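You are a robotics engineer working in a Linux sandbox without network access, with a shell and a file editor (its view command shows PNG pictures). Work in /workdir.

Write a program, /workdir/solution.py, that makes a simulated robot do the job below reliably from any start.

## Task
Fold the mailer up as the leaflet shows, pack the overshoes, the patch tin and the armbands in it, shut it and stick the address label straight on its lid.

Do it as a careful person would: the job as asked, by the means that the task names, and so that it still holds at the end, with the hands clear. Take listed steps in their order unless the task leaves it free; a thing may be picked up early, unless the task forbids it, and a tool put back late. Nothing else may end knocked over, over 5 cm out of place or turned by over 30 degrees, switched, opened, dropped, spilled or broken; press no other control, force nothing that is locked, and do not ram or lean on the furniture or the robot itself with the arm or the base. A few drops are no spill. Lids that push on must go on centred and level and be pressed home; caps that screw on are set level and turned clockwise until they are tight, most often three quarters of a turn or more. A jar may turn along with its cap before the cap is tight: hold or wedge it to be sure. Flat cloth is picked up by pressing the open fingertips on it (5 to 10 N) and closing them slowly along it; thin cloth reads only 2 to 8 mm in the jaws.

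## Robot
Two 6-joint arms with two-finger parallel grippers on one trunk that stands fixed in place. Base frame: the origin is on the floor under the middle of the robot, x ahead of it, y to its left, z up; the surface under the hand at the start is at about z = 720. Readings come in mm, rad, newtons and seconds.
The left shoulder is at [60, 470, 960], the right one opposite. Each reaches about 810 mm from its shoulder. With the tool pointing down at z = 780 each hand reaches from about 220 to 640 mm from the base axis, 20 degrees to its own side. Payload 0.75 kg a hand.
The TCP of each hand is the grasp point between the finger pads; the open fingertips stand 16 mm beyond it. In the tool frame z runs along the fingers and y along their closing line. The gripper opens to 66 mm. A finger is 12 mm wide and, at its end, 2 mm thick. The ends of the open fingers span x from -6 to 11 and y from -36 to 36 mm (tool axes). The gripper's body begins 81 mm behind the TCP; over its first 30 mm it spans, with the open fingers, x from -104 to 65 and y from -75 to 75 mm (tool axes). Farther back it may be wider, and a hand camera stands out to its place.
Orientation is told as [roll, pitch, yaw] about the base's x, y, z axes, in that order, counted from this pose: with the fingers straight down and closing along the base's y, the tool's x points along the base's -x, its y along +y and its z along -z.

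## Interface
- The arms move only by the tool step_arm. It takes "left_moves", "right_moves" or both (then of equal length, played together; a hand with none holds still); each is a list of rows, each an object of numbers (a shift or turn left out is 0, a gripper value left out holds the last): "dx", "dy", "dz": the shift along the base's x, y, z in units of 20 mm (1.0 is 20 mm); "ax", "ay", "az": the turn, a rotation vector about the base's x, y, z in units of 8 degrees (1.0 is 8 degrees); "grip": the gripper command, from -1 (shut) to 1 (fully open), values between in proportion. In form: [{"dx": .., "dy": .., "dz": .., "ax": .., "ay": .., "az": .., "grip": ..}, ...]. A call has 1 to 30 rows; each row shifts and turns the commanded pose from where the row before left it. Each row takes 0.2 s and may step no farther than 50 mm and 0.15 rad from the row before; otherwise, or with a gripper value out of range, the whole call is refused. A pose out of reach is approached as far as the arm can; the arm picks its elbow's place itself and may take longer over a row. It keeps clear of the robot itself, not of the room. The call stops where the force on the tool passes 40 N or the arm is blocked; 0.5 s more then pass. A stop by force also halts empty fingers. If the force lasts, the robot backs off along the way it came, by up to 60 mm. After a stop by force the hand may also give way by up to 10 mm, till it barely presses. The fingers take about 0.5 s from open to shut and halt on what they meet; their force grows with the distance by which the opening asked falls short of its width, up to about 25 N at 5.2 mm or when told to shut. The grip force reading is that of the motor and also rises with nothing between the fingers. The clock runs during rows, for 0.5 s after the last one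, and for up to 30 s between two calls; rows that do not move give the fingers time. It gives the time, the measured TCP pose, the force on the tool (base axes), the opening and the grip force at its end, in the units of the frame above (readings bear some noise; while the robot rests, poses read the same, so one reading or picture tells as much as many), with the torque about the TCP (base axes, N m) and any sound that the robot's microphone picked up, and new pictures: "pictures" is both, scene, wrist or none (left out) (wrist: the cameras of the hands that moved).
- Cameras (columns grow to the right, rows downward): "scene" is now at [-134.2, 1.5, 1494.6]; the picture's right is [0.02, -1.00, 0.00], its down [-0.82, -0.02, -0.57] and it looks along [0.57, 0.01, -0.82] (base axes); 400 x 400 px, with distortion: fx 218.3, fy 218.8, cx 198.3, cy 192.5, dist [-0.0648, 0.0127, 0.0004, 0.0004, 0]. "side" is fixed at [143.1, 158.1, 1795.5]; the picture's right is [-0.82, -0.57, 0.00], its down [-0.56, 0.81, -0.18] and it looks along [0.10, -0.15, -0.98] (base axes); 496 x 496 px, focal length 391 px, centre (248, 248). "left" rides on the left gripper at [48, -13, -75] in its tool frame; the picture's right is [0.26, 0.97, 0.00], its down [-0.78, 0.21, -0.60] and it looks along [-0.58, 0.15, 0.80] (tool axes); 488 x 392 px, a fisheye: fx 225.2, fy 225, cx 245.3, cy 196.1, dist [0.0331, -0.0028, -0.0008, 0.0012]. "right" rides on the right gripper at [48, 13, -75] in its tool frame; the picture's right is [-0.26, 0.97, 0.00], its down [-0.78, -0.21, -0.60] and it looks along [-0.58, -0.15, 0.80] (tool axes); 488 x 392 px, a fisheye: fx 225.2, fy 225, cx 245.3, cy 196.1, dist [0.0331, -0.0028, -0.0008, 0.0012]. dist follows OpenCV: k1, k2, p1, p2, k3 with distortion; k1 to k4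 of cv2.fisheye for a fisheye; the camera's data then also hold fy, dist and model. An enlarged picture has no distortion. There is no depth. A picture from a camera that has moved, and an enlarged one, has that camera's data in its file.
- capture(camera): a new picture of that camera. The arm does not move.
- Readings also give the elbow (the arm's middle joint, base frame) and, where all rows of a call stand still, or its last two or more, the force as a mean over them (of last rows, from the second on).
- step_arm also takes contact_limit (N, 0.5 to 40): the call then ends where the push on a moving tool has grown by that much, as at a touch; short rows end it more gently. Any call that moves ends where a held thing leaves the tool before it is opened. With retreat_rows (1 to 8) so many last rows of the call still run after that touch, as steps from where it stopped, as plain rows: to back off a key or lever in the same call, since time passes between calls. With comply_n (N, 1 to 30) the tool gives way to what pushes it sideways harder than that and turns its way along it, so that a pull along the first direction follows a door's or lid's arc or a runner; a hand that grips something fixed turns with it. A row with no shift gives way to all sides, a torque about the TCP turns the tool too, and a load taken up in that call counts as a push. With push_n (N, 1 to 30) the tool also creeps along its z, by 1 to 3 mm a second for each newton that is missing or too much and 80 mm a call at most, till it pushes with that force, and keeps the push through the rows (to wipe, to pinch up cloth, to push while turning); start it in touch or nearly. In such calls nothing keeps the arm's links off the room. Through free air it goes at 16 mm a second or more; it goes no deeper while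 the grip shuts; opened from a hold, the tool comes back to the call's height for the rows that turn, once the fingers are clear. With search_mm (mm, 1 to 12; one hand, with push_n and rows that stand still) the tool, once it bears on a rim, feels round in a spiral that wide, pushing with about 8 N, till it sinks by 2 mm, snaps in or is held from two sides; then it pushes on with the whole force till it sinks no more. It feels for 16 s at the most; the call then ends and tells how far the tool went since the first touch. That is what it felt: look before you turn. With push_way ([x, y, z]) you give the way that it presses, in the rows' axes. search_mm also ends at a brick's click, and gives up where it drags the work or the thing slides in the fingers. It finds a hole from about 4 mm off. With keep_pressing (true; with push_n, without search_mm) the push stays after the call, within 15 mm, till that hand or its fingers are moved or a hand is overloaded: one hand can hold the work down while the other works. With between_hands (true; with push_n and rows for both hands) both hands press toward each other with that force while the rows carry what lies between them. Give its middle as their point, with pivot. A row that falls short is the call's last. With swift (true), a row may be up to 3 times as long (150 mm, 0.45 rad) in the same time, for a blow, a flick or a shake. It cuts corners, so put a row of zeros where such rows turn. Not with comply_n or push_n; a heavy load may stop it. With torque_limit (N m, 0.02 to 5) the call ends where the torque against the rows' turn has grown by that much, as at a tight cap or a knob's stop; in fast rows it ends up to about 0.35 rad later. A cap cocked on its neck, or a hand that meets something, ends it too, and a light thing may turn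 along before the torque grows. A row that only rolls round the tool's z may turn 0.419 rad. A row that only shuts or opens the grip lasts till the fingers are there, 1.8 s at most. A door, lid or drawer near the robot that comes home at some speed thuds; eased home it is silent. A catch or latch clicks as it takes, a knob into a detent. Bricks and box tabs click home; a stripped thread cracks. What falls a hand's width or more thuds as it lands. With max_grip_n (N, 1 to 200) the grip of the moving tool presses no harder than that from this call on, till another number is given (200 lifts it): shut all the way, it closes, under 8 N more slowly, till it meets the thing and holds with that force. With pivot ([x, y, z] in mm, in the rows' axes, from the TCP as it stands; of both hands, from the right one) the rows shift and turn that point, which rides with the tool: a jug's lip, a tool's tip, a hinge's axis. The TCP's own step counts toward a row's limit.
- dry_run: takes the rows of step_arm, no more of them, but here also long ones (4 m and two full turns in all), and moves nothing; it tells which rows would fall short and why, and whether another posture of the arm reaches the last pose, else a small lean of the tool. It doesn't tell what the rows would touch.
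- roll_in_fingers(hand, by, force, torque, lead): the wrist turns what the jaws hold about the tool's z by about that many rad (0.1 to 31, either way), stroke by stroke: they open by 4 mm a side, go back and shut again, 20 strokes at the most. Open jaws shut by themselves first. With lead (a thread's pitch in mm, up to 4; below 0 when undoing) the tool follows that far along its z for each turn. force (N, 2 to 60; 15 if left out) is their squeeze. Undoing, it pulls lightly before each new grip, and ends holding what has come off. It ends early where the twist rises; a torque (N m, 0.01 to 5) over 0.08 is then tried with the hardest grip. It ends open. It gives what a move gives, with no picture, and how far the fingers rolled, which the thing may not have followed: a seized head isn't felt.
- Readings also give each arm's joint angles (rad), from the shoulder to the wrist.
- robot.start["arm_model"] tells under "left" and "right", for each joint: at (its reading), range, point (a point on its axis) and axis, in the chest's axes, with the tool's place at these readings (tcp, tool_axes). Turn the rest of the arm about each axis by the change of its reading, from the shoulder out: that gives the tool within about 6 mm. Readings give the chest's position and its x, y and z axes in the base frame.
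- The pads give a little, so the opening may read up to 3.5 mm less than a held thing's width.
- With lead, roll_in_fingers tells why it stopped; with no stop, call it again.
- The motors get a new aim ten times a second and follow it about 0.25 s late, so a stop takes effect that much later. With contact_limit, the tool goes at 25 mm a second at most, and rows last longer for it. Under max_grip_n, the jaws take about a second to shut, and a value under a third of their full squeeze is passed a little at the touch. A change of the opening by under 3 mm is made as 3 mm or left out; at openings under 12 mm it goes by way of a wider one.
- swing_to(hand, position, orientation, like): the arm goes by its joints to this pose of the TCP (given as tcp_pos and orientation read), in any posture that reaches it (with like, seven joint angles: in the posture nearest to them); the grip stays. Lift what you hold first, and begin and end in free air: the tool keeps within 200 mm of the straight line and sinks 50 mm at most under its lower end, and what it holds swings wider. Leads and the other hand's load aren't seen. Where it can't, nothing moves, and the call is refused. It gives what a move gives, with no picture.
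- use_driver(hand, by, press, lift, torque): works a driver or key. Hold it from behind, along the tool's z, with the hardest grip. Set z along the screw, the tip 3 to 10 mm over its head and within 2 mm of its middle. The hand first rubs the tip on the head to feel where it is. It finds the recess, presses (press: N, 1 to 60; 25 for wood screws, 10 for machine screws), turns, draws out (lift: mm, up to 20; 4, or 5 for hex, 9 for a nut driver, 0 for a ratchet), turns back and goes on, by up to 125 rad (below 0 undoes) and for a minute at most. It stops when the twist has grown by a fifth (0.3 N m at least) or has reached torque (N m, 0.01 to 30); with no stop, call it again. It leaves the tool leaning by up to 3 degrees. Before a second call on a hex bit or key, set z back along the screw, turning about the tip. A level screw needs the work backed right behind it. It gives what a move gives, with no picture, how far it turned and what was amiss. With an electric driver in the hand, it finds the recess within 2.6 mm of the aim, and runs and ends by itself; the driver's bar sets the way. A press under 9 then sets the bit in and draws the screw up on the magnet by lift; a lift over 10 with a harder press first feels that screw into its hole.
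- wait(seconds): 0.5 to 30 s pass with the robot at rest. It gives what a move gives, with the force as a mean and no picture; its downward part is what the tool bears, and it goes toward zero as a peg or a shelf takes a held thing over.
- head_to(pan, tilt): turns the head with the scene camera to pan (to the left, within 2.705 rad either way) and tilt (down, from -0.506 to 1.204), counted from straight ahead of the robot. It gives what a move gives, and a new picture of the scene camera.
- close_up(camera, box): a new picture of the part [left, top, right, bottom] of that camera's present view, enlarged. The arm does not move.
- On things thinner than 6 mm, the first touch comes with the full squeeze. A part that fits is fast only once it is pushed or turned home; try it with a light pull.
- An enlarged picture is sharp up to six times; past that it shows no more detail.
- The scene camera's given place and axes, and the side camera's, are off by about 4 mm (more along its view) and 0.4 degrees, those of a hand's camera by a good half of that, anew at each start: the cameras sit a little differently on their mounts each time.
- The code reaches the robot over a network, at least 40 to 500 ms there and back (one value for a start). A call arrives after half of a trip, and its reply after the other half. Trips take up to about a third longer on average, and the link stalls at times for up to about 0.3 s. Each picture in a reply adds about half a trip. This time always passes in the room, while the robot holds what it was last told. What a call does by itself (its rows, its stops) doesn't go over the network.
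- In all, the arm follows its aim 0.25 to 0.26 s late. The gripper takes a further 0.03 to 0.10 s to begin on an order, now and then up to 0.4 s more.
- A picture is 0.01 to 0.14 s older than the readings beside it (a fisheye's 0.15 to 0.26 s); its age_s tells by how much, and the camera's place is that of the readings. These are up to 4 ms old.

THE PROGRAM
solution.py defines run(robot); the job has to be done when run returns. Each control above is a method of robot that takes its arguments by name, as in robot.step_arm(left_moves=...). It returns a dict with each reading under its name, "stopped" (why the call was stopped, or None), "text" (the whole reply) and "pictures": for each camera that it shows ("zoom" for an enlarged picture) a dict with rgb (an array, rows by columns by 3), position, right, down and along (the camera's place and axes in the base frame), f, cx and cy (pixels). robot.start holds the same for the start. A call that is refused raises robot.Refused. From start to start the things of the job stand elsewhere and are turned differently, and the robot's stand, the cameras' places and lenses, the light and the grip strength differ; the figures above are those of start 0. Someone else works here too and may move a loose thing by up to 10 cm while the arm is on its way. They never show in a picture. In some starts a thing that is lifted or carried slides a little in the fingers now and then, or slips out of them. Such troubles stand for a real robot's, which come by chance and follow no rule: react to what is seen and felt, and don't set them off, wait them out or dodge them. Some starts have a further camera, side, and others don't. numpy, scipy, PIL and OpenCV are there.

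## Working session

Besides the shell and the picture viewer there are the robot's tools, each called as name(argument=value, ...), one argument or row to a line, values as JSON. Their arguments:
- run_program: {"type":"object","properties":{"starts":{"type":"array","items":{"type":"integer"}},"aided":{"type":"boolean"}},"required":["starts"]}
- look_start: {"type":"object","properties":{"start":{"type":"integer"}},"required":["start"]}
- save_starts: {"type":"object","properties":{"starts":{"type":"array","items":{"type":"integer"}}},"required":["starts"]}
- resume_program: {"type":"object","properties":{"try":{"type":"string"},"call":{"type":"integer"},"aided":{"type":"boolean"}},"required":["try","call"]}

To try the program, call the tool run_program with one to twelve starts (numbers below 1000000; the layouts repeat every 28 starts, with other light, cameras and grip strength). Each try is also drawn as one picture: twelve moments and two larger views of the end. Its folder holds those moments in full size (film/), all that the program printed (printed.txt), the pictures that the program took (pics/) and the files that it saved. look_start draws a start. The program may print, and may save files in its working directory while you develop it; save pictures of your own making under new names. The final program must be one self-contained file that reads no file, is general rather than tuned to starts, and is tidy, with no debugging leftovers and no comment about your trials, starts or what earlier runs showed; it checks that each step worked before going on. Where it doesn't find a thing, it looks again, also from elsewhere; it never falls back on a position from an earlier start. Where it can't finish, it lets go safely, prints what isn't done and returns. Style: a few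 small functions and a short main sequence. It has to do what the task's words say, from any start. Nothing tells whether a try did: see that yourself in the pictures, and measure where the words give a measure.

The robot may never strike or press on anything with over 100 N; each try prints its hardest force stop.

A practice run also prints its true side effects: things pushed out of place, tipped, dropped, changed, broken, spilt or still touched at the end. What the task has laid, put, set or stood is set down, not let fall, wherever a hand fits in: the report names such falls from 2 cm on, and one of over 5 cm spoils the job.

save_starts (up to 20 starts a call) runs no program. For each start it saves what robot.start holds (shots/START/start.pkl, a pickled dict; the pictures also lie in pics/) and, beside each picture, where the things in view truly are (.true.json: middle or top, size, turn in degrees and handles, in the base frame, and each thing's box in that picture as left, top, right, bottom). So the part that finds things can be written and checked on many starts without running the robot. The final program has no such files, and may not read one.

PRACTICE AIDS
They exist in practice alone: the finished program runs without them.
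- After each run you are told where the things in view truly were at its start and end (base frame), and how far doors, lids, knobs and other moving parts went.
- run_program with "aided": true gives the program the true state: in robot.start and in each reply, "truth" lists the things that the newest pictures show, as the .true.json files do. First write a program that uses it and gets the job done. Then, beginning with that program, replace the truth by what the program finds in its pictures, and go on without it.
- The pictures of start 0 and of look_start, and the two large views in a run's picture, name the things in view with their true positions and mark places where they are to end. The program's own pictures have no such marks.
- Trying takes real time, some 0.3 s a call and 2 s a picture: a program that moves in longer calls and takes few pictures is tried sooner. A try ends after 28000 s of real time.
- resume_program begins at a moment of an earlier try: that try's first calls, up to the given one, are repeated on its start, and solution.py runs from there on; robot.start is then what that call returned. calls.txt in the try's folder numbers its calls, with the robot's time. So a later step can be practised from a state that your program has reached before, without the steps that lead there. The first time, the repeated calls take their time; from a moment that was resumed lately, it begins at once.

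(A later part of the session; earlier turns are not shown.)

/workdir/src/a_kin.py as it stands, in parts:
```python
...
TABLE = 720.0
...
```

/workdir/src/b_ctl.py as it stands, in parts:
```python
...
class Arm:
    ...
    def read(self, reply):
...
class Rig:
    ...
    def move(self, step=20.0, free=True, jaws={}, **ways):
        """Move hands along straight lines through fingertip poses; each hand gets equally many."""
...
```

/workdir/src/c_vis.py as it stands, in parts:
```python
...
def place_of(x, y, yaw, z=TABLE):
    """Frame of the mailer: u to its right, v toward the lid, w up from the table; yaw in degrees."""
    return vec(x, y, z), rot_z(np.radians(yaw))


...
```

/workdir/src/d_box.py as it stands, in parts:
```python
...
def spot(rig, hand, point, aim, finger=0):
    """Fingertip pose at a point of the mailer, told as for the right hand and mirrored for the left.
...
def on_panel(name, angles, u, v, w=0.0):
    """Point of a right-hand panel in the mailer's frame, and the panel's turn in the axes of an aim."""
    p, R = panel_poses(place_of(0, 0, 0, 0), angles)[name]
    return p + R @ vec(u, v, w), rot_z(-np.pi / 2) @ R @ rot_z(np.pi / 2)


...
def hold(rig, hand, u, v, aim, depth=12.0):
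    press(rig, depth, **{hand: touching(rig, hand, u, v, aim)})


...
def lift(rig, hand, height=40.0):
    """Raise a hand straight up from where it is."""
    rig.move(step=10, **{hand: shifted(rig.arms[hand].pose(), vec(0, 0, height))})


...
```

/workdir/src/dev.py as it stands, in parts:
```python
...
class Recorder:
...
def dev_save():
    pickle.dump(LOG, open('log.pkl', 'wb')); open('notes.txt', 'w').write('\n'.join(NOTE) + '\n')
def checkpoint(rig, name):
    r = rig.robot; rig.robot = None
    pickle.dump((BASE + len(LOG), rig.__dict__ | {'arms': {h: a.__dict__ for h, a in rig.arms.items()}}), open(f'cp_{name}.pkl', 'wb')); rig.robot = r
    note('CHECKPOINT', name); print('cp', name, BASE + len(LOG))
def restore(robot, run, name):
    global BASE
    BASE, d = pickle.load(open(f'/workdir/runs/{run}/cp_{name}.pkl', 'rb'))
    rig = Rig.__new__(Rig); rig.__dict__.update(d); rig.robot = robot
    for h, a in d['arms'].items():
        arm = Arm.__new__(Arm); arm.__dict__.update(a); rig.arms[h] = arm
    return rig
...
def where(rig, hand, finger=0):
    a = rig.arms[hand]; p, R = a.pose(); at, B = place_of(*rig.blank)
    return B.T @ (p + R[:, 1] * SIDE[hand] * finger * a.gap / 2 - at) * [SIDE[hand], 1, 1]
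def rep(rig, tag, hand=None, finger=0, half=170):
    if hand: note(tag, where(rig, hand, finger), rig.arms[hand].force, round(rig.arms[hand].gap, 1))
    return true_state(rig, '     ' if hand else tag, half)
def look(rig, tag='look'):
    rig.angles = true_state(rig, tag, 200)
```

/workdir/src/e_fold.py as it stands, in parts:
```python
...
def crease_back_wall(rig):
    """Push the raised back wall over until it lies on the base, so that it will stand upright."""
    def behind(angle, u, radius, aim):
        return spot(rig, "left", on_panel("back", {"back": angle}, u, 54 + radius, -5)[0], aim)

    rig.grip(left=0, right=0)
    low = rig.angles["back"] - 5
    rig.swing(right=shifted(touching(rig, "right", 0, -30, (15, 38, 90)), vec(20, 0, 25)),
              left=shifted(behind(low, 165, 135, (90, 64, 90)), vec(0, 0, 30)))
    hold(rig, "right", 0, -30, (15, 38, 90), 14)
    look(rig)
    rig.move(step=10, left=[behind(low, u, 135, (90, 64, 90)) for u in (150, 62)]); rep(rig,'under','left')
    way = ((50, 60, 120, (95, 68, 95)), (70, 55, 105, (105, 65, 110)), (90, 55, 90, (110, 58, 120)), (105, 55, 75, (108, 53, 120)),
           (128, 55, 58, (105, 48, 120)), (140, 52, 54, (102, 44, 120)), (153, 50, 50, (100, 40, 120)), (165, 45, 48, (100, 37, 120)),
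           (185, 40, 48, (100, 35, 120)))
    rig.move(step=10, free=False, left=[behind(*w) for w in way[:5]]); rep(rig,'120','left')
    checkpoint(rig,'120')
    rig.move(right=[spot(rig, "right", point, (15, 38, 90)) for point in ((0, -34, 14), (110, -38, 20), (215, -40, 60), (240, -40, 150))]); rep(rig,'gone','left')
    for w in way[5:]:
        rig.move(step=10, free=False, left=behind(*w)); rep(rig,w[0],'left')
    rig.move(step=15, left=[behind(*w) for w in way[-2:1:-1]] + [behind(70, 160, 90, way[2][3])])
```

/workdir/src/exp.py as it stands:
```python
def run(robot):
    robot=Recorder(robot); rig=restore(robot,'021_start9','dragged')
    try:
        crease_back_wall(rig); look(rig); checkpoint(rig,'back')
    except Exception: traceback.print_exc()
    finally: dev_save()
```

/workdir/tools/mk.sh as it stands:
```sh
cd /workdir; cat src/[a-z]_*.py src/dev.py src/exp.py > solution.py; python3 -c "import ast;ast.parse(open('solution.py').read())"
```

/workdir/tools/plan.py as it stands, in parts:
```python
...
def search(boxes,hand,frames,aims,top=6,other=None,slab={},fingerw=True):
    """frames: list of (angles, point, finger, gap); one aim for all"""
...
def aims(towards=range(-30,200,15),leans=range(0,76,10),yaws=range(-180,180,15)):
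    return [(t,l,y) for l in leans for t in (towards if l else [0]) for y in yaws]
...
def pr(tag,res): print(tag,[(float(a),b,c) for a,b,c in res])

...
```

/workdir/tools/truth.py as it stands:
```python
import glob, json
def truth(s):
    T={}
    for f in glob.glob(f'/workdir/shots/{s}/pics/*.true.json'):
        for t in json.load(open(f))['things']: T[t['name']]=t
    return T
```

```bash
cd /workdir; cat src/dev.py tools/plan.py tools/last.sh tools/mont.py; ls; ls tries 2>/dev/null | tail -5
```

```text
# ---------------------------------------------------------------- development harness
import pickle, time, traceback, os, copy
np.set_printoptions(precision=1, suppress=True, linewidth=200)
LOG = []; NOTE = []
def note(*a):
    NOTE.append(f"[{BASE + len(LOG)}] " + " ".join(str(x) for x in a))
BASE = 0
class Recorder:
    def __init__(s, robot):
        s._r = robot; s.start = robot.start; s.Refused = robot.Refused
    def __getattr__(s, name):
        def f(**kw):
            t = time.time(); r = getattr(s._r, name)(**kw)
            LOG.append((name, kw, r, time.time() - t))
            extra = [l for l in r['text'].split('\n') if not l.startswith(('left_', 'right_', 'time', 'chest', 'head', 'left joints', 'right joints', 'taken', 'truth')) and 'of its own' not in l]
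            if extra or r['stopped']: note('  TEXT', extra, r['stopped'])
            return r
        return f
def dev_save():
    pickle.dump(LOG, open('log.pkl', 'wb')); open('notes.txt', 'w').write('\n'.join(NOTE) + '\n')
def checkpoint(rig, name):
    r = rig.robot; rig.robot = None
    pickle.dump((BASE + len(LOG), rig.__dict__ | {'arms': {h: a.__dict__ for h, a in rig.arms.items()}}), open(f'cp_{name}.pkl', 'wb')); rig.robot = r
    note('CHECKPOINT', name); print('cp', name, BASE + len(LOG))
def restore(robot, run, name):
    global BASE
    BASE, d = pickle.load(open(f'/workdir/runs/{run}/cp_{name}.pkl', 'rb'))
    rig = Rig.__new__(Rig); rig.__dict__.update(d); rig.robot = robot
    for h, a in d['arms'].items():
        arm = Arm.__new__(Arm); arm.__dict__.update(a); rig.arms[h] = arm
    return rig
def dbg(rig, point, half=130, cam='side', tag=''):
    """debug picture; also notes the truth"""
    if cam == 'side':
        pic = rig.side; u, v = project(pic, point); w = max(42, pic['f'] * half / ((point - pic['position']) @ pic['along']))
        u, v = np.clip([u, v], w, 496 - w)
        r = rig.call('close_up', camera='side', box=[int(u - w), int(v - w), int(u + w), int(v + w)])
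    else:
        scene_zoom(rig, point, half); r = LOG[-1][2]
    note(tag, truth_line(r))
    return r
def truth_line(r):
    T = r.get('truth') or []
    sh = lambda n: ''.join(w[0].upper() if w in ('left', 'right') else w[:2] for w in n.split()[1:])
    return ' '.join([f"{sh(t['name'])}={t['now']:.0f}" for t in T if 'now' in t and abs(t['now']) > 0.6] + [f"{t['name']}@{t['centre']},{t['yaw']},{t.get('tilt')}" for t in T if t['name'] == 'mailer'])
def true_state(rig, tag=None, half=150):
    """box pose (calibrated frame) and hinge angles from the truth of a side zoom"""
    r = dbg(rig, vec(*rig.blank[:2], 760), half, tag=tag or '')
    T = {t['name']: t for t in r['truth']}
    piv = {'mailer': (0, 0), 'mailer front wall': (0, -54), 'mailer back wall': (0, 54), 'mailer left outer wall': (-93.3, 0), 'mailer right outer wall': (93.3, 0)}
    have = [n for n in piv if n in T]
    if 'mailer' in T:
        m = T['mailer']
        f = lambda x: np.r_[np.concatenate([(rot_z(np.radians(x[2]))[:2, :2] @ piv[n] + x[:2] - np.array(T[n].get('pivot', T[n]['centre'])[:2])) for n in have]), x[2] - m['yaw']]
        x = least_squares(f, np.r_[m['centre'][:2], m['yaw']]).x
        if not hasattr(rig, 'true_off'): rig.true_off = rig.blank - x; note('true_off', rig.true_off)
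        rig.blank = x + rig.true_off
    rig.true_things = getattr(rig, 'true_things', {}) | {t[0]: t for t in true_things(r['truth'])}
    rig.true = getattr(rig, 'true', {}) | {TRUE_NAMES[n[7:]]: t['now'] for n, t in T.items() if 'now' in t}
    return rig.true
TRUE_NAMES = {'front wall': 'front', 'back wall': 'back', 'lid': 'lid', 'tuck flap': 'flap'}
for _h in SIDE:
    for _a, _b in (('front ear',) * 2, ('back ear',) * 2, ('lid wing', 'wing'), ('outer wall', 'outer'), ('wall top', 'top'), ('inner wall', 'inner')):
        TRUE_NAMES[f'{_h} {_a}'] = f'{_h} {_b}'
PARTS = {'rail': ((-26, -75, -127), (19, 75, -95)), 'd405': ((-112, -23, -152), (-58, 23, -100)), 'mount': ((-58, -15, -166), (-24, 15, -116)),
         'fish': ((33, -24, -104), (61, 24, -80)), 'stalk': ((16, -21, -126), (56, 21, -101)), 'motor': ((-32, -37, -186), (24, 37, -127)), 'wrist': ((-38, -36, -250), (30, 36, -186))}
def _surf(lo, hi, d=12):
    g = np.stack(np.meshgrid(*[np.linspace(a, b, max(2, int((b - a) / d) + 1)) for a, b in zip(lo, hi)], indexing='ij'), -1).reshape(-1, 3)
    return g[((g == lo) | (g == hi)).any(1)]
PART_PTS = {k: _surf(*v) for k, v in PARTS.items()}
def finger_pts(gap, s):
    out = []
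    for d in list(np.arange(0, 71, 3.5)) + [82, 95]:
        e = min(d, 68)
        for x in np.linspace(-4.85 - .36 * e, 4.85 + .2 * e, 4):
            for y in (min(.1 * d, 7), 2.5 + .42 * e): out.append((x, s * (gap / 2 + y), -d))
    return np.array(out)
def box_dist(P, lo, hi):
    q = np.abs(P - (np.array(lo) + hi) / 2) - (np.array(hi) - lo) / 2
    return np.linalg.norm(np.maximum(q, 0), axis=-1) + np.minimum(q.max(-1), 0)
def poly_dist(P, poly):
    A = np.array(poly, float); B = np.roll(A, -1, 0); d = B - A
    w = P[:, None, :2] - A; t = np.clip((w * d).sum(-1) / (d * d).sum(-1), 0, 1)
    e = np.linalg.norm(w - t[..., None] * d, axis=-1).min(1)
    cross = ((A[:, 1] > P[:, None, 1]) != (B[:, 1] > P[:, None, 1])) & (P[:, None, 0] < A[:, 0] + w[..., 1] * d[:, 0] / (d[:, 1] + 1e-9))
    return np.hypot(np.where(cross.sum(1) % 2, 0, e), np.maximum(np.abs(P[:, 2]) - 1.5, 0))
def clearances(poses, gaps, qs=None, panels=None, things=(), fingers=False):
    """poses: hand -> fingertip pose. Returns sorted list of (distance, what)"""
    out = []; W = {}
    for h, (p, R) in poses.items():
        W[h] = {k: v @ R.T + p for k, v in PART_PTS.items()}
        W[h]['finger'] = np.vstack([finger_pts(gaps[h], s) for s in (1, -1)]) @ R.T + p
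        if qs and qs.get(h) is not None:
            pts = chain(h, qs[h])[2]; d = unit(pts[3] - pts[2]); a = unit(np.cross(d, [0, 0, 1])); b = np.cross(d, a)
            W[h]['fore'] = np.array([pts[2] + t * (pts[3] - pts[2]) + 36 * (i * a + j * b) for t in np.linspace(0, 1, 16) for i, j in ((1, 0), (-1, 0), (0, 1), (0, -1), (.8, .8), (-.8, .8), (.8, -.8), (-.8, -.8))])
    for h in poses:
        for k, P in W[h].items():
            if k != 'finger': out.append((P[:, 2].min() - TABLE, f'{h} {k}-table'))
            out.append((box_dist(P, (-400, -700, 800), (182, 700, 835)).min(), f'{h} {k}-deck'))
            for n, c, size, yaw in things:
                out.append((box_dist((P - c) @ rot_z(np.radians(yaw)), -np.array(size) / 2, np.array(size) / 2).min(), f'{h} {k}-{n}'))
            if panels and (fingers or k != 'finger'):
                for n, (p, R) in panels.items():
                    out.append((poly_dist((P - p) @ R, PANELS[n][3]).min(), f'{h} {k}-{n}'))
            for o, (p, R) in poses.items():
                if o != h:
                    L = (P - p) @ R
                    for k2, (lo, hi) in PARTS.items(): out.append((box_dist(L, lo, hi).min(), f'{h} {k}-{o} {k2}'))
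    if len(poses) == 2:
        out.append((np.linalg.norm(W['left']['finger'][::3, None] - W['right']['finger'][None, ::3], axis=-1).min(), 'finger-finger'))
    return sorted(out)
def true_things(T):
    out = []
    for t in T:
        if t['name'] in ('overshoes', 'patch tin', 'armbands', 'small order board', 'label feeder'): out.append((t['name'], np.array(t['centre']), t['size'], t['yaw']))
    return out
_play = Rig.play
def _checked(self, paths, jaws={}, **args):
    worst = {}
    n = len(next(iter(paths.values())))
    for k in sorted(set(list(range(0, n, 2)) + [n - 1])):
        qs = {h: paths[h][k] if h in paths else a.q for h, a in self.arms.items()}
        for d, w in clearances({h: a.pose(qs[h]) for h, a in self.arms.items()}, {h: a.opening + (jaws.get(h, a.opening) - a.opening) * k / n for h, a in self.arms.items()}, qs, things=list(getattr(self, 'true_things', {}).values()))[:3]:
            if d < 6 and not ('finger-' in w and w.split('-')[1] in ('overshoes', 'patch tin', 'armbands', 'small order board')): worst[w] = min(worst.get(w, 99), round(d))
    if worst: note('  CLEARANCE', worst)
    return _play(self, paths, jaws, **args)
if globals().get('CHECK', True): Rig.play = _checked
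def where(rig, hand, finger=0):
    a = rig.arms[hand]; p, R = a.pose(); at, B = place_of(*rig.blank)
    return B.T @ (p + R[:, 1] * SIDE[hand] * finger * a.gap / 2 - at) * [SIDE[hand], 1, 1]
def rep(rig, tag, hand=None, finger=0, half=170):
    if hand: note(tag, where(rig, hand, finger), rig.arms[hand].force, round(rig.arms[hand].gap, 1))
    return true_state(rig, '     ' if hand else tag, half)
def look(rig, tag='look'):
    rig.angles = true_state(rig, tag, 200)
import sys, itertools
CHECK=False
import glob
for f in sorted(glob.glob('/workdir/src/[a-d]_*.py'))+['/workdir/src/dev.py']: exec(open(f).read())
from scipy.spatial import cKDTree
def bpose(box, hand, point, aim, finger=0, gap=0):
    s=SIDE[hand]; at,B=place_of(*box)
    R=rot_z(np.radians(box[2]+90))@(aim if np.ndim(aim)==2 and s==1 else np.diag([1,-1,1])@aim@np.diag([1,-1,1]) if np.ndim(aim)==2 else tool(s*aim[0],aim[1],s*aim[2]))
    return at+B@(vec(*point)*[s,1,1])-R@vec(0,s*finger*gap/2,0),R
def slabs(box,feeder=232,goods=245):
    at,B=place_of(*box)
    return [('FEEDER',at+B@vec(feeder+150,120,37.5),[300,330,75],box[2]),('GOODS',at+B@vec(-goods-150,60,13),[300,500,26],box[2])]
def ik(hand,pose,near=None):
    q=joints_for(hand,pose[0]-pose[1]@TIP,pose[1],near)
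    if q is None: return None,-1
    w=pose[0]-pose[1]@(TIP+[0,0,HAND])-vec(60,-470*SIDE[hand],960)
    return q,min(604-np.linalg.norm(w),100*np.min(np.minimum(q-LIMITS[:,0],LIMITS[:,1]-q)),100*(abs(q[4])-0.2))
def frame(box,angles,things=None,show=3,tag='',**hands):
    poses={h:bpose(box,h,*a) for h,a in hands.items()}; gaps={h:(a[3] if len(a)>3 else 0) for h,a in hands.items()}
    iks={h:ik(h,p) for h,p in poses.items()}
    c=clearances(poses,gaps,{h:v[0] for h,v in iks.items()},panel_poses(place_of(*box),angles),slabs(box) if things is None else things)
    if show: print(tag,{h[0]:round(v[1]) for h,v in iks.items()},[(round(d),w.replace('right','R').replace('left','L')) for d,w in c[:show]])
    return min(c[0][0],min(v[1] for v in iks.values()))
def panel_cloud(box,angles,d=7):
    out=[]
    for n,(p,R) in panel_poses(place_of(*box),angles).items():
        poly=np.array(PANELS[n][3],float); g=np.stack(np.meshgrid(np.arange(poly[:,0].min(),poly[:,0].max(),d),np.arange(poly[:,1].min(),poly[:,1].max(),d),[0]),-1).reshape(-1,3)
        g=np.vstack([g[poly_dist(g,poly)==0],rim(poly,3.0)[0]]); out.append(g@R.T+p)
    return np.vstack(out)
BODY=np.vstack([_surf(*v,d=20) for v in PARTS.values()])
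def search(boxes,hand,frames,aims,top=6,other=None,slab={},fingerw=True):
    """frames: list of (angles, point, finger, gap); one aim for all"""
    pre=[]
    for box in boxes:
        for angles,point,finger,gap in frames:
            cloud=panel_cloud(box,angles)
            if other:
                p,R=bpose(box,'left' if hand=='right' else 'right',*other); cloud=np.vstack([cloud,np.vstack(list(PART_PTS.values())+[finger_pts(0,1),finger_pts(0,-1)])@R.T+p])
            F=np.vstack([finger_pts(gap,s) for s in (1,-1)]); F=F[F[:,2]<-20][::2]
            pre.append((box,cKDTree(cloud),point,finger,gap,F,slabs(box,**slab)))
    res=[]; cut=-99
    for aim in aims:
        worst=(99,'')
        for k,(box,tree,point,finger,gap,F,things) in enumerate(pre):
            p,R=bpose(box,hand,point,aim,finger,gap); m=ik(hand,(p,R))[1]
            if m<5: worst=(-99,'ik'); break
            P=BODY@R.T+p
            c=[(m,'ik'),(P[:,2].min()-TABLE,'table'),(box_dist(P,(-400,-700,800),(182,700,835)).min(),'deck')]+[(box_dist((P-c)@rot_z(np.radians(y)),-np.array(sz)/2,np.array(sz)/2).min(),n) for n,c,sz,y in things]
            if min(c)[0]>cut:
                L=(tree.data-p)@R; c.append((min(box_dist(L,lo,hi).min() for lo,hi in PARTS.values())-1.5,'panel'))
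                if fingerw: c.append(((tree.query(F@R.T+p)[0].min()-3)*4+2,'finger'))
            worst=min(worst,(min(c)[0],min(c)[1]+str(k)))
            if worst[0]<cut: break
        if worst[0]>cut:
            res.append((round(worst[0],1),aim,worst[1])); res.sort(key=lambda r:-r[0]); res=res[:top]
            if len(res)==top: cut=res[-1][0]
    return res
def aims(towards=range(-30,200,15),leans=range(0,76,10),yaws=range(-180,180,15)):
    return [(t,l,y) for l in leans for t in (towards if l else [0]) for y in yaws]
def on_panel(name,angles,u,v,w=0):
    P=panel_poses((vec(0,0,0),np.eye(3)),angles)[name]; B=rot_z(-np.pi/2); return P[0]+P[1]@vec(u,v,w),B@P[1]@B.T
def pr(tag,res): print(tag,[(float(a),b,c) for a,b,c in res])

def show(tag,boxes,angles,**hands):
    """angles are for the true left/right names"""
    out=[]
    for box in boxes:
        poses={h:bpose(box,h,*a) for h,a in hands.items()}; gaps={h:(a[3] if len(a)>3 else 0) for h,a in hands.items()}
        iks={h:ik(h,x) for h,x in poses.items()}
        c=clearances(poses,gaps,{h:v[0] for h,v in iks.items()},panel_poses(place_of(*box),angles),slabs(box))
        out.append(' '.join(f"{h[0]}{v[1]:.0f}"+('' if v[0] is None else '('+','.join(f'{x:.1f}' for x in v[0][3:])+')') for h,v in iks.items())+f" {c[0][0]:.0f} "+c[0][1].replace('right','R').replace('left','L'))
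    print(tag,' | '.join(out))
cd /workdir; d=runs/$(ls runs|tail -1); echo $d; cat $d/notes.txt | cut -c1-220 | sed 's/mailer@//' | awk '{ if ($0 ~ /^\[[0-9]+\]       /) { sub(/^\[[0-9]+\] +/," | "); printf "%s", $0 } else printf "\n%s", $0 } END {print ""}'
import sys
from PIL import Image, ImageDraw
def mont(files,out,cols=3,size=None,label=True):
    ims=[Image.open(f).convert('RGB') for f in files]
    if size: ims=[i.resize((size,int(size*i.height/i.width)),Image.LANCZOS) for i in ims]
    w=max(i.width for i in ims); h=max(i.height for i in ims)
    rows=(len(ims)+cols-1)//cols
    M=Image.new('RGB',(w*cols,h*rows))
    for k,i in enumerate(ims):
        if label: ImageDraw.Draw(i).text((3,3),files[k].split('/')[-1][:-4],fill=(255,255,0))
        M.paste(i,((k%cols)*w,(k//cols)*h))
    M.save(out)
if __name__=='__main__':
    mont(sys.argv[4:],sys.argv[1],int(sys.argv[2]),int(sys.argv[3]) or None)
pics
runs
shots
solution.py
src
start0
tools
```

```bash
cd /workdir; sh tools/last.sh; ls runs/023_start9 runs/023_start9/film runs/023_start9/pics; cat runs/023_start9/calls.txt | tail -22
```

```text
runs/023_start9

[98] look Lliwi=20 bawa=27 [374.0, 29.0, 721.0],-91.0,0
[99] under [ 64.2 179.8  50.9] [-16.1   8.6   6.8] 0.0 | Lliwi=29 li=1 tufl=-1 bawa=40 [374.0, 29.0, 721.0],-91.0,0
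[101] 120 [54.  26.  56.1] [14.8 -5.6 -6.1] 0.0 | Lliwi=20 bawa=120 li=2 Lwato=1 [374.0, 29.0, 721.0],-91.0,0
[102] CHECKPOINT 120
[103] gone [52.8 22.9 55.4] [ 8.6 -4.4 -3.7] 0.0 | li=2 Lliwi=20 bawa=69 [280.0, -10.0, 722.0],-65.0,1
runs/023_start9:
calls.txt
cp_120.pkl
film
film.png
log.pkl
notes.txt
pics
printed.txt
solution.py

runs/023_start9/film:
00_152s.png
01_152s.png
02_160s.png
03_160s.png
04_160s.png
05_169s.png
06_169s.png
07_179s.png
08_179s.png
09_179s.png
10_180s.png
11_180s.png

runs/023_start9/pics:
118_zoom.json
118_zoom.png
125_zoom.json
125_zoom.png
128_zoom.json
128_zoom.png
130_zoom.json
130_zoom.png
133_zoom.json
133_zoom.png
83 134.0 s close_up
84 135.4 s step_arm
85 142.2 s step_arm
86 143.3 s step_arm
87 144.9 s step_arm
88 146.5 s step_arm
89 148.8 s step_arm
90 149.7 s step_arm
91 152.0 s step_arm
92 152.2 s close_up
93 153.4 s step_arm
94 160.4 s step_arm
95 162.5 s step_arm
96 163.8 s step_arm
97 165.3 s step_arm
98 165.5 s close_up
99 168.9 s step_arm
100 169.1 s close_up
101 174.4 s step_arm
102 174.7 s close_up
103 179.4 s step_arm
104 179.5 s close_up
```

View /workdir/start0/pics/000_scene.png

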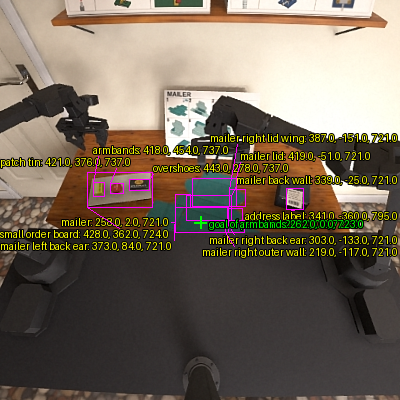

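```bash
cd /workdir; python3 tools/mont.py /tmp/m.png 2 600 runs/023_start9/film/05_169s.png runs/023_start9/film/07_179s.png runs/023_start9/pics/130_zoom.png runs/023_start9/pics/133_zoom.png
```

```text
(no output)
```

View /tmp/m.png

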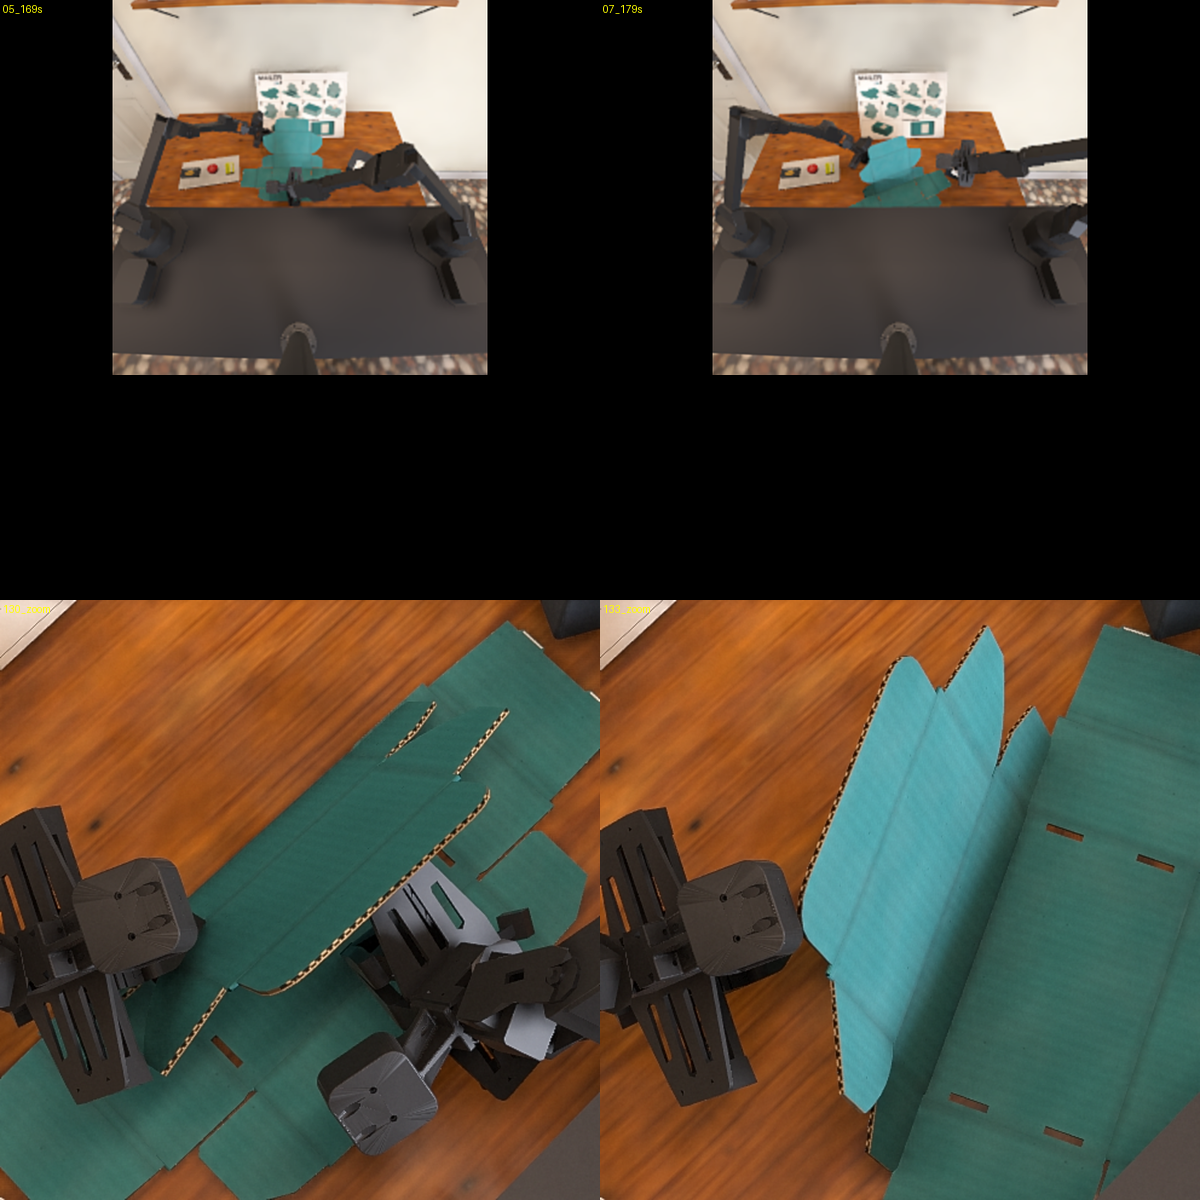

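```bash
cd /workdir; cat > /tmp/p1.py <<'E'
exec(open('/workdir/tools/plan.py').read())
boxes=[(373,-70,-90),(373,80,-90)]
A=aims(range(15,136,15),range(30,71,5),range(-180,180,15))
for pt in ((60,-40,5),(85,-40,5),(85,-10,5)):
  for b in (135,145,152):
    fr=[({'back':bb},pt,0,0) for bb in (b-25,b-12,b)]
    pr(f'{pt} {b}',search(boxes,'right',fr,A,top=2))
E
time python3 /tmp/p1.py
```

```text
(60, -40, 5) 135 [(0.0, (30, 45, 0), 'panel2'), (-0.3, (30, 45, -15), 'panel2')]
(60, -40, 5) 145 [(-3.6, (45, 55, 15), 'panel1'), (-3.9, (45, 50, 30), 'finger2')]
(60, -40, 5) 152 [(-5.3, (45, 50, -45), 'panel1'), (-6.7, (135, 50, -150), 'panel0')]
(85, -40, 5) 135 [(7.6, (30, 45, 0), 'deck0'), (3.7, (30, 45, 90), 'panel2')]
(85, -40, 5) 145 [(2.6, (30, 45, -75), 'panel2'), (-0.4, (75, 50, 75), 'finger2')]
(85, -40, 5) 152 [(-2.1, (75, 50, 0), 'panel1'), (-2.1, (75, 50, 15), 'panel1')]
(85, -10, 5) 135 [(-0.6, (15, 50, -15), 'panel5'), (-1.5, (105, 55, 60), 'FEEDER0')]
(85, -10, 5) 145 [(-2.0, (75, 55, 120), 'panel0'), (-2.5, (105, 50, 90), 'finger5')]
(85, -10, 5) 152 [(-3.1, (120, 50, 45), 'finger4'), (-3.2, (90, 55, 90), 'panel0')]
real	0m35.956s
user	0m35.464s
sys	0m0.153s
```

```bash
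cd /workdir; cat > /tmp/p1.py <<'E'
exec(open('/workdir/tools/plan.py').read())
boxes=[(373,-70,-90),(373,80,-90)]
A=aims(range(30,151,15),range(10,51,10),range(-180,180,15))
for pt in ((150,-30,5),(150,20,5),(132,-103,5)):
    fr=[({'back':bb},pt,0,0) for bb in (100,115,130,145,160,172)]
    pr(f'{pt}',search(boxes,'right',fr,A,top=4))
E
time python3 /tmp/p1.py; cat tools/layouts.py | head -30; python3 tools/layouts.py | head -40
```

```text
(150, -30, 5) [(13.0, (30, 40, -30), 'FEEDER0'), (8.8, (30, 40, 0), 'FEEDER0'), (8.7, (30, 40, 75), 'panel8'), (7.2, (30, 40, 60), 'panel2')]
(150, 20, 5) [(-0.3, (135, 20, 75), 'FEEDER0'), (-0.5, (150, 30, 75), 'FEEDER0'), (-1.3, (135, 20, -15), 'FEEDER0'), (-1.6, (150, 30, 90), 'FEEDER10')]
(132, -103, 5) [(13.5, (90, 40, 15), 'FEEDER0'), (13.0, (105, 30, 0), 'finger5'), (12.9, (90, 40, 90), 'ik0'), (11.8, (90, 40, 0), 'FEEDER0')]
import sys; sys.path.insert(0,'/workdir/tools')
import numpy as np
from truth import truth
def rect(c,size,yaw):
    a=np.radians(yaw); R=np.array([[np.cos(a),-np.sin(a)],[np.sin(a),np.cos(a)]])
    return np.array([[1,1],[1,-1],[-1,-1],[-1,1]])*np.array(size[:2])/2@R.T+np.array(c[:2])
def things(s):
    T=truth(s); out={}
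    for n in ('overshoes','patch tin','armbands','small order board','label feeder'):
        if n in T: out[n]=(n,np.array(T[n]['centre']),T[n]['size'],T[n]['yaw'])
    if 'label feeder' not in out:
        l=T['address label']; a=np.radians(l['yaw']+90)
        out['label feeder']=('label feeder',np.r_[np.array(l['centre'][:2])+43*np.array([np.cos(a),np.sin(a)]),757.5],[120,118,75],l['yaw'])
    if 'small order board' not in out:
        a,b=np.array(T['overshoes']['centre']),np.array(T['armbands']['centre']); out['small order board']=('small order board',np.r_[((a*1.1+b)/2.1)[:2],724.5],[270,150,9],np.degrees(np.arctan2(*(a-b)[1::-1])))
    return T,out
if __name__=='__main__':
    for s in range(28):
        T,o=things(s); row=[]
        def span(n,x0,x1):
            P=rect(*o[n][1:]); Q=np.vstack([np.linspace(a,b,60) for a,b in zip(P,np.roll(P,-1,0))]); Q=Q[(Q[:,0]>x0)&(Q[:,0]<x1)]
            return (Q[:,1].min(),Q[:,1].max()) if len(Q) else (700,-700)
        for xc in (290,330,375):
            row.append((int(span('small order board',xc-55,xc+55)[0]),int(span('label feeder',xc-55,xc+55)[1])))
        m=T['mailer']
        print(s,m['centre'][:2],m['yaw'],'|',row,[a-b for a,b in row],'feeder',o['label feeder'][1][:2].round(),'all',int(span('small order board',0,900)[0]),int(span('label feeder',0,900)[1]))
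0 [258.0, 2.0] -108.0 | [(405, -297), (216, -297), (216, -297)] [702, 513, 513] feeder [ 382. -373.] all 216 -297
1 [307.0, 70.0] -112.0 | [(700, -700), (458, -700), (447, -172)] [1400, 1158, 619] feeder [ 494. -221.] all 398 -150
2 [314.0, -65.0] -97.0 | [(420, -700), (370, -338), (312, -337)] [1120, 708, 649] feeder [ 440. -397.] all 215 -336
3 [294.0, -15.0] -81.0 | [(197, -378), (165, -345), (153, -345)] [575, 510, 498] feeder [ 381. -429.] all 153 -345
4 [330.0, 117.0] -96.0 | [(395, -219), (392, -219), (388, -219)] [614, 611, 607] feeder [ 366. -291.] all 373 -219
5 [306.0, 122.0] -89.0 | [(364, -700), (364, -700), (372, -142)] [1064, 1064, 514] feeder [ 451. -202.] all 364 -138
6 [319.0, 95.0] -63.0 | [(450, -179), (361, -173), (361, -167)] [629, 534, 528] feeder [ 391. -233.] all 361 -165
7 [360.0, 132.0] -77.0 | [(700, -700), (458, -155), (442, -153)] [1400, 613, 595] feeder [ 421. -214.] all 381 -150
8 [328.0, 90.0] -106.0 | [(424, -348), (394, -250), (361, -250)] [772, 644, 611] feeder [ 415. -326.] all 275 -250
9 [333.0, 29.0] -91.0 | [(328, -272), (260, -202), (260, -202)] [600, 462, 462] feeder [ 406. -283.] all 260 -202
10 [272.0, -42.0] -80.0 | [(256, -313), (233, -301), (208, -288)] [569, 534, 496] feeder [ 411. -356.] all 186 -282
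11 [282.0, 44.0] -62.0 | [(268, -700), (268, -259), (268, -235)] [968, 527, 503] feeder [ 450. -292.] all 268 -211
12 [267.0, 29.0] -75.0 | [(700, -189), (301, -184), (295, -177)] [889, 485, 472] feeder [ 389. -244.] all 283 -176
13 [285.0, 41.0] -93.0 | [(271, -272), (263, -249), (255, -223)] [543, 512, 478] feeder [ 417. -300.] all 252 -218
14 [302.0, 36.0] -95.0 | [(305, -287), (292, -273), (279, -273)] [592, 565, 552] feeder [ 377. -354.] all 266 -273
15 [268.0, -32.0] -112.0 | [(322, -345), (295, -345), (267, -345)] [667, 640, 612] feeder [ 359. -427.] all 235 -345
16 [269.0, -24.0] -122.0 | [(242, -302), (227, -297), (227, -293)] [544, 524, 520] feeder [ 402. -357.] all 227 -290
17 [283.0, 107.0] -68.0 | [(481, -211), (458, -199), (429, -184)] [692, 657, 613] feeder [ 417. -251.] all 373 -176
18 [314.0, 136.0] -84.0 | [(700, -700), (444, -700), (431, -267)] [1400, 1144, 698] feeder [ 502. -244.] all 368 -167
19 [250.0, 48.0] -95.0 | [(387, -199), (384, -199), (379, -202)] [586, 583, 581] feeder [ 353. -273.] all 368 -199
20 [303.0, -63.0] -109.0 | [(275, -700), (210, -429), (169, -375)] [975, 639, 544] feeder [ 435. -459.] all 169 -375
21 [319.0, -119.0] -103.0 | [(304, -700), (271, -700), (233, -352)] [1004, 971, 585] feeder [ 496. -391.] all 171 -313
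22 [331.0, 53.0] -96.0 | [(384, -700), (352, -700), (313, -196)] [1084, 1052, 509] feeder [ 479. -255.] all 239 -186
23 [251.0, 26.0] -105.0 | [(427, -214), (317, -205), (317, -194)] [641, 522, 511] feeder [ 409. -261.] all 317 -189
24 [281.0, 0.0] -87.0 | [(382, -275), (361, -234), (338, -234)] [657, 595, 572] feeder [ 390. -315.] all 265 -234
25 [279.0, 100.0] -53.0 | [(379, -237), (386, -204), (393, -168)] [616, 590, 561] feeder [ 423. -251.] all 377 -167
26 [273.0, 14.0] -62.0 | [(314, -700), (316, -294), (325, -294)] [1014, 610, 619] feeder [ 434. -361.] all 314 -294
27 [290.0, 170.0] -113.0 | [(446, -700), (446, -180), (449, -157)] [1146, 626, 606] feeder [ 434. -222.] all 446 -142
real	0m8.925s
user	0m8.973s
sys	0m0.072s
```

```bash
cd /workdir; python3 - <<'E'
s=open('src/e_fold.py').read()
a=s.index("    rig.move(step=10, free=False, left=[behind(*w) for w in way[:5]])")
s=s[:a]+'''    rig.move(step=10, free=False, left=[behind(*w) for w in way[:5]]); rep(rig,'120','left')
    rig.move(step=10, free=False, left=[behind(*w) for w in way[3::-1]]); rep(rig,'back','left')
    lift(rig, "right", 25)
    hold(rig, "right", 150, -30, (30, 40, 75), 16); rep(rig,'held','right')
    checkpoint(rig,'held')
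    for w in way[2:]:
        rig.move(step=10, free=False, left=behind(*w)); rep(rig,w[0],'left')
    rig.move(step=15, left=[behind(*w) for w in way[-2:1:-1]] + [behind(70, 160, 90, way[2][3])])
'''
open('src/e_fold.py','w').write(s)
E
sh tools/mk.sh
```

```text
(no output)
```

resume_program(
  try="021_start9",
  call=92,
  aided=true,
)

```text
start 9: the program ran to its end; ended at 202 s after 32 calls; force stops 0; side effects: mailer back is still touched; picture: runs/024_start9/film.png
truly, at the start (base frame, mm): mailer middle [333.0, 29.0, 721.0], turned -91.0 degrees; overshoes middle [394.0, 490.0, 737.0], turned 93.0 degrees; mailer inside top [337.0, 29.0, 723.0], turned -91.0 degrees; patch tin middle [415.0, 392.0, 737.0], turned 9.0 degrees; armbands middle [418.0, 314.0, 737.0], turned 14.0 degrees; address label middle [368.0, -263.0, 795.0], turned -118.0 degrees; mailer front wall middle [247.0, 30.0, 721.0], turned to 0.0 degrees (shut 90.0, open 0.0); mailer right front ear middle [247.0, -83.0, 721.0], turned to -0.0 degrees (shut 90.0, open 0.0); small order board middle [408.0, 406.0, 724.0], turned 9.0 degrees; mailer right outer wall middle [331.0, -96.0, 721.0], turned to -0.0 degrees (shut 90.0, open 0.0); mailer back wall middle [418.0, 29.0, 721.0], turned to -0.0 degrees (shut 90.0, open 0.0); mailer left front ear middle [250.0, 144.0, 721.0], turned to -0.0 degrees (shut 90.0, open 0.0); mailer left outer wall middle [334.0, 154.0, 721.0], turned to -0.0 degrees (shut 90.0, open 0.0); mailer right wall top middle [331.0, -130.0, 721.0], turned to 0.0 degrees (shut 90.0, open 0.0); mailer right back ear middle [416.0, -85.0, 721.0], turned to 0.0 degrees (shut 90.0, open 0.0); mailer left wall top middle [334.0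, 189.0, 721.0], turned to 0.0 degrees (shut 90.0, open 0.0)
truly, at the end (base frame, mm): mailer middle [413.0, 147.0, 754.0], turned -77.0 degrees; overshoes middle [394.0, 493.0, 737.0], turned 92.0 degrees; mailer inside top [416.0, 148.0, 756.0], turned -77.0 degrees; patch tin middle [413.0, 395.0, 737.0], turned 8.0 degrees; armbands middle [415.0, 317.0, 737.0], turned 13.0 degrees; address label middle [368.0, -263.0, 795.0], turned -118.0 degrees; mailer back wall middle [461.0, 157.0, 800.0], turned to 80.3 degrees (shut 90.0, open 0.0); mailer left back ear middle [436.0, 268.0, 800.0], turned to -1.1 degrees (shut 90.0, open 0.0); mailer lid middle [451.0, 153.0, 883.0], turned to 1.4 degrees (shut 90.0, open 0.0); mailer left lid wing middle [420.0, 253.0, 884.0], turned to 20.2 degrees (shut 90.0, open 0.0); mailer left outer wall middle [386.0, 269.0, 755.0], turned to -1.2 degrees (shut 90.0, open 0.0); mailer right front ear middle [359.0, 19.0, 729.0], turned to 0.5 degrees (shut 90.0, open 0.0); mailer left wall top middle [378.0, 303.0, 755.0], turned to -1.4 degrees (shut 90.0, open 0.0); mailer right inner wall middle [455.0, -42.0, 751.0], turned to 0.0 degrees (shut 90.0, open 0.0); mailer tuck flap middle [441.0, 149.0, 963.0], turned to -0.9 degrees (shut 90.0, open 0.0); mailer right wall top middle [448.0, -9.0, 751.0], turned to 1.5 degrees (shut 90.0, open 0.0)
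truly, parts that move: mailer front wall turns from 90 (shut) to 0 (open) degrees: 0 at the start, 0 to 0.1 on the way, 0.1 at the end; mailer right front ear turns from 90 (shut) to 0 (open) degrees: -0 at the start, -0 to 0.5 on the way, 0.5 at the end; mailer right outer wall turns from 90 (shut) to 0 (open) degrees: -0 at the start, -0.2 to 0.1 on the way, -0.1 at the end; mailer back wall turns from 90 (shut) to 0 (open) degrees: -0 at the start, -0 to 141.5 on the way, 80.3 at the end; mailer left front ear turns from 90 (shut) to 0 (open) degrees: -0 at the start, -0 to 0.2 on the way, 0.2 at the end; mailer left outer wall turns from 90 (shut) to 0 (open) degrees: -0 at the start, -1.2 to -0 on the way, -1.2 at the end; mailer right wall top turns from 90 (shut) to 0 (open) degrees: 0 at the start, 0 to 1.5 on the way, 1.5 at the end; mailer right back ear turns from 90 (shut) to 0 (open) degrees: 0 at the start, -9.8 to 0.1 on the way, -9.8 at the end
cp held 108
cp back 124
```

```bash
cd /workdir; sh tools/last.sh
```

```text
runs/024_start9

[98] look Lliwi=20 bawa=27 [374.0, 29.0, 721.0],-91.0,0
[99] under [ 63.9 179.3  50.1] [-15.9   8.6   6.9] 0.0 | Lliwi=29 li=1 tufl=-1 bawa=40 [374.0, 29.0, 721.0],-91.0,0
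[101] 120 [54.  25.7 54.9] [14.9 -5.4 -6.3] 0.0 | Lliwi=20 bawa=121 li=2 Lwato=1 [374.0, 29.0, 721.0],-91.0,0
[103] back [ 60.1 136.1  90.3] [-14.9   5.4   6.6] 0.0 | Lliwi=20 li=1 tufl=-1 bawa=62 [374.0, 29.0, 721.0],-91.0,0
[107] held [147.8 -28.9   4.5] [-3.4 -3.9 22.8] 0.0 | Rwato=1 Lliwi=20 li=1 tufl=-1 bawa=61 [374.0, 31.0, 722.0],-90.0,0
[108] CHECKPOINT held
[109] 90 [55.4 60.5 91. ] [16.  -6.3 -7.5] 0.0 | Rwato=1 Lliwi=20 li=2 bawa=92 tufl=-1 [374.0, 31.0, 722.0],-90.0,0
[111] 105 [55.9 40.7 77.5] [15.  -6.  -7.3] 0.0 | Rwato=1 Lliwi=20 li=2 bawa=103 [374.0, 31.0, 722.0],-90.0,0
[113] 128 [54.7 26.8 56.9] [14.4 -5.4 -6.2] 0.0 | Rwato=1 Lliwi=20 bawa=119 li=2 [373.0, 32.0, 722.0],-90.0,0
[115] 140 [53.  21.7 46.7] [13.7 -5.5 -6.2] 0.0 | Rwato=1 Lliwi=20 bawa=125 li=1 [370.0, 33.0, 722.0],-89.0,0
[117] 153 [50.4 21.  37.9] [14.2 -4.4  1. ] 0.0 | Rwato=1 Lbaea=-1 bawa=136 Lliwi=20 Rbaea=-2 li=1 [370.0, 33.0, 722.0],-89.0,0
[119] 165 [44.8 22.8 32.3] [-3.5  9.9 10.6] 0.0 | Rwato=1 bawa=139 Lbaea=-5 Rbaea=-5 li=1 Lliwi=20 [370.0, 33.0, 722.0],-89.0,0
[121] 185 [37.  28.4 25. ] [-2.5 11.7 17.3] 0.0 | Rwato=1 bawa=142 Lbaea=-10 Rbaea=-10 li=1 [370.0, 33.0, 721.0],-89.0,0
[124] look bawa=80 Lbaea=-1 li=1 Lliwi=20 Louwa=-1 Lwato=-1 tufl=-1 Rwato=2 [413.0, 147.0, 754.0],-77.0,16
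[124] CHECKPOINT back
```

```bash
cd /workdir
cat > src/exp.py <<'E'
def run(robot):
    robot=Recorder(robot); rig=restore(robot,'024_start9','held')
    def behind(angle, u, radius, aim):
        return spot(rig, "left", on_panel("back", {"back": angle}, u, 54 + radius, -5)[0], aim)
    try:
        way = ((70, 55, 105, (105, 65, 110)), (90, 55, 90, (110, 58, 120)), (105, 55, 78, (108, 53, 120)),
           (128, 50, 66, (105, 48, 120)), (140, 45, 64, (102, 40, 120)), (153, 40, 64, (100, 34, 120)))
        rig.move(step=10, free=False, left=[behind(*w) for w in way]); a=rep(rig,'x','left')
        for depth in (8,14,20,25,30,30,30):
            b=np.radians(a['back']); now=where(rig,'left')
            want=on_panel("back", {"back": a['back']+3}, 40, 54+57, -5)[0]
            g=rig.arms['left'].goal; at,B=place_of(*rig.blank)
            err=B@((want-now)*[-1,1,0])
            p=g[0]+np.clip(err,-8,8); p[2]=TABLE+want[2]-depth
            rig.move(step=4,free=False,left=(p,g[1])); a=rep(rig,depth,'left')
    except Exception: traceback.print_exc()
    try:
        lift(rig,'left',50); rig.move(left=[behind(90,55,90,(110,58,120)),behind(55,60,120,(95,68,95))]); look(rig)
    except Exception: traceback.print_exc()
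    finally: dev_save()
E
sh tools/mk.sh
```

```text
(no output)
```

resume_program(
  try="024_start9",
  call=108,
  aided=true,
)

```text
start 9: the program ran to its end; ended at 206 s after 19 calls; force stops 0; side effects: mailer right side is still touched; picture: runs/025_start9/film.png
truly, at the start (base frame, mm): mailer middle [333.0, 29.0, 721.0], turned -91.0 degrees; overshoes middle [394.0, 490.0, 737.0], turned 93.0 degrees; mailer inside top [337.0, 29.0, 723.0], turned -91.0 degrees; patch tin middle [415.0, 392.0, 737.0], turned 9.0 degrees; armbands middle [418.0, 314.0, 737.0], turned 14.0 degrees; address label middle [368.0, -263.0, 795.0], turned -118.0 degrees; mailer front wall middle [247.0, 30.0, 721.0], turned to 0.0 degrees (shut 90.0, open 0.0); mailer right front ear middle [247.0, -83.0, 721.0], turned to -0.0 degrees (shut 90.0, open 0.0); small order board middle [408.0, 406.0, 724.0], turned 9.0 degrees; mailer right outer wall middle [331.0, -96.0, 721.0], turned to -0.0 degrees (shut 90.0, open 0.0); mailer back wall middle [418.0, 29.0, 721.0], turned to -0.0 degrees (shut 90.0, open 0.0); mailer left front ear middle [250.0, 144.0, 721.0], turned to -0.0 degrees (shut 90.0, open 0.0); mailer left outer wall middle [334.0, 154.0, 721.0], turned to -0.0 degrees (shut 90.0, open 0.0); mailer right wall top middle [331.0, -130.0, 721.0], turned to 0.0 degrees (shut 90.0, open 0.0); mailer right back ear middle [416.0, -85.0, 721.0], turned to 0.0 degrees (shut 90.0, open 0.0); mailer left wall top middle [334.0, 189.0, 721.0], turned to 0.0 degrees (shut 90.0, open 0.0)
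truly, at the end (base frame, mm): mailer middle [357.0, 35.0, 722.0], turned -84.0 degrees; overshoes middle [394.0, 492.0, 737.0], turned 93.0 degrees; mailer inside top [361.0, 35.0, 723.0], turned -84.0 degrees; patch tin middle [414.0, 394.0, 737.0], turned 9.0 degrees; armbands middle [416.0, 315.0, 737.0], turned 14.0 degrees; address label middle [368.0, -263.0, 795.0], turned -118.0 degrees; mailer right wall top middle [374.0, -124.0, 721.0], turned to 1.3 degrees (shut 90.0, open 0.0); mailer right outer wall middle [370.0, -89.0, 721.0], turned to -0.2 degrees (shut 90.0, open 0.0); mailer right inner wall middle [377.0, -158.0, 722.0], turned to -0.0 degrees (shut 90.0, open 0.0); mailer right front ear middle [285.0, -87.0, 722.0], turned to 0.2 degrees (shut 90.0, open 0.0); mailer left lid wing middle [393.0, 143.0, 837.0], turned to 20.3 degrees (shut 90.0, open 0.0); mailer lid middle [412.0, 41.0, 837.0], turned to 0.9 degrees (shut 90.0, open 0.0); mailer right back ear middle [430.0, -70.0, 752.0], turned to -17.2 degrees (shut 90.0, open 0.0); mailer left back ear middle [406.0, 154.0, 752.0], turned to -17.2 degrees (shut 90.0, open 0.0); mailer back wall middle [411.0, 41.0, 753.0], turned to 88.6 degrees (shut 90.0, open 0.0); mailer tuck flap middle [413.0, 41.0, 917.0], turned to -0.9 degrees (shut 90.0, open 0.0)
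truly, parts that move: mailer front wall turns from 90 (shut) to 0 (open) degrees: 0 at the start, 0 to 0.1 on the way, 0.1 at the end; mailer right front ear turns from 90 (shut) to 0 (open) degrees: -0 at the start, -0 to 0.2 on the way, 0.2 at the end; mailer right outer wall turns from 90 (shut) to 0 (open) degrees: -0 at the start, -0.2 to 0.1 on the way, -0.2 at the end; mailer back wall turns from 90 (shut) to 0 (open) degrees: -0 at the start, -0 to 151.3 on the way, 88.6 at the end; mailer left front ear turns from 90 (shut) to 0 (open) degrees: -0 at the start, -0 to 0.2 on the way, 0.2 at the end; mailer left outer wall turns from 90 (shut) to 0 (open) degrees: -0 at the start, -0 to -0 on the way, -0 at the end; mailer right wall top turns from 90 (shut) to 0 (open) degrees: 0 at the start, 0 to 1.3 on the way, 1.3 at the end; mailer right back ear turns from 90 (shut) to 0 (open) degrees: 0 at the start, -38.3 to 0.1 on the way, -17.2 at the end
```

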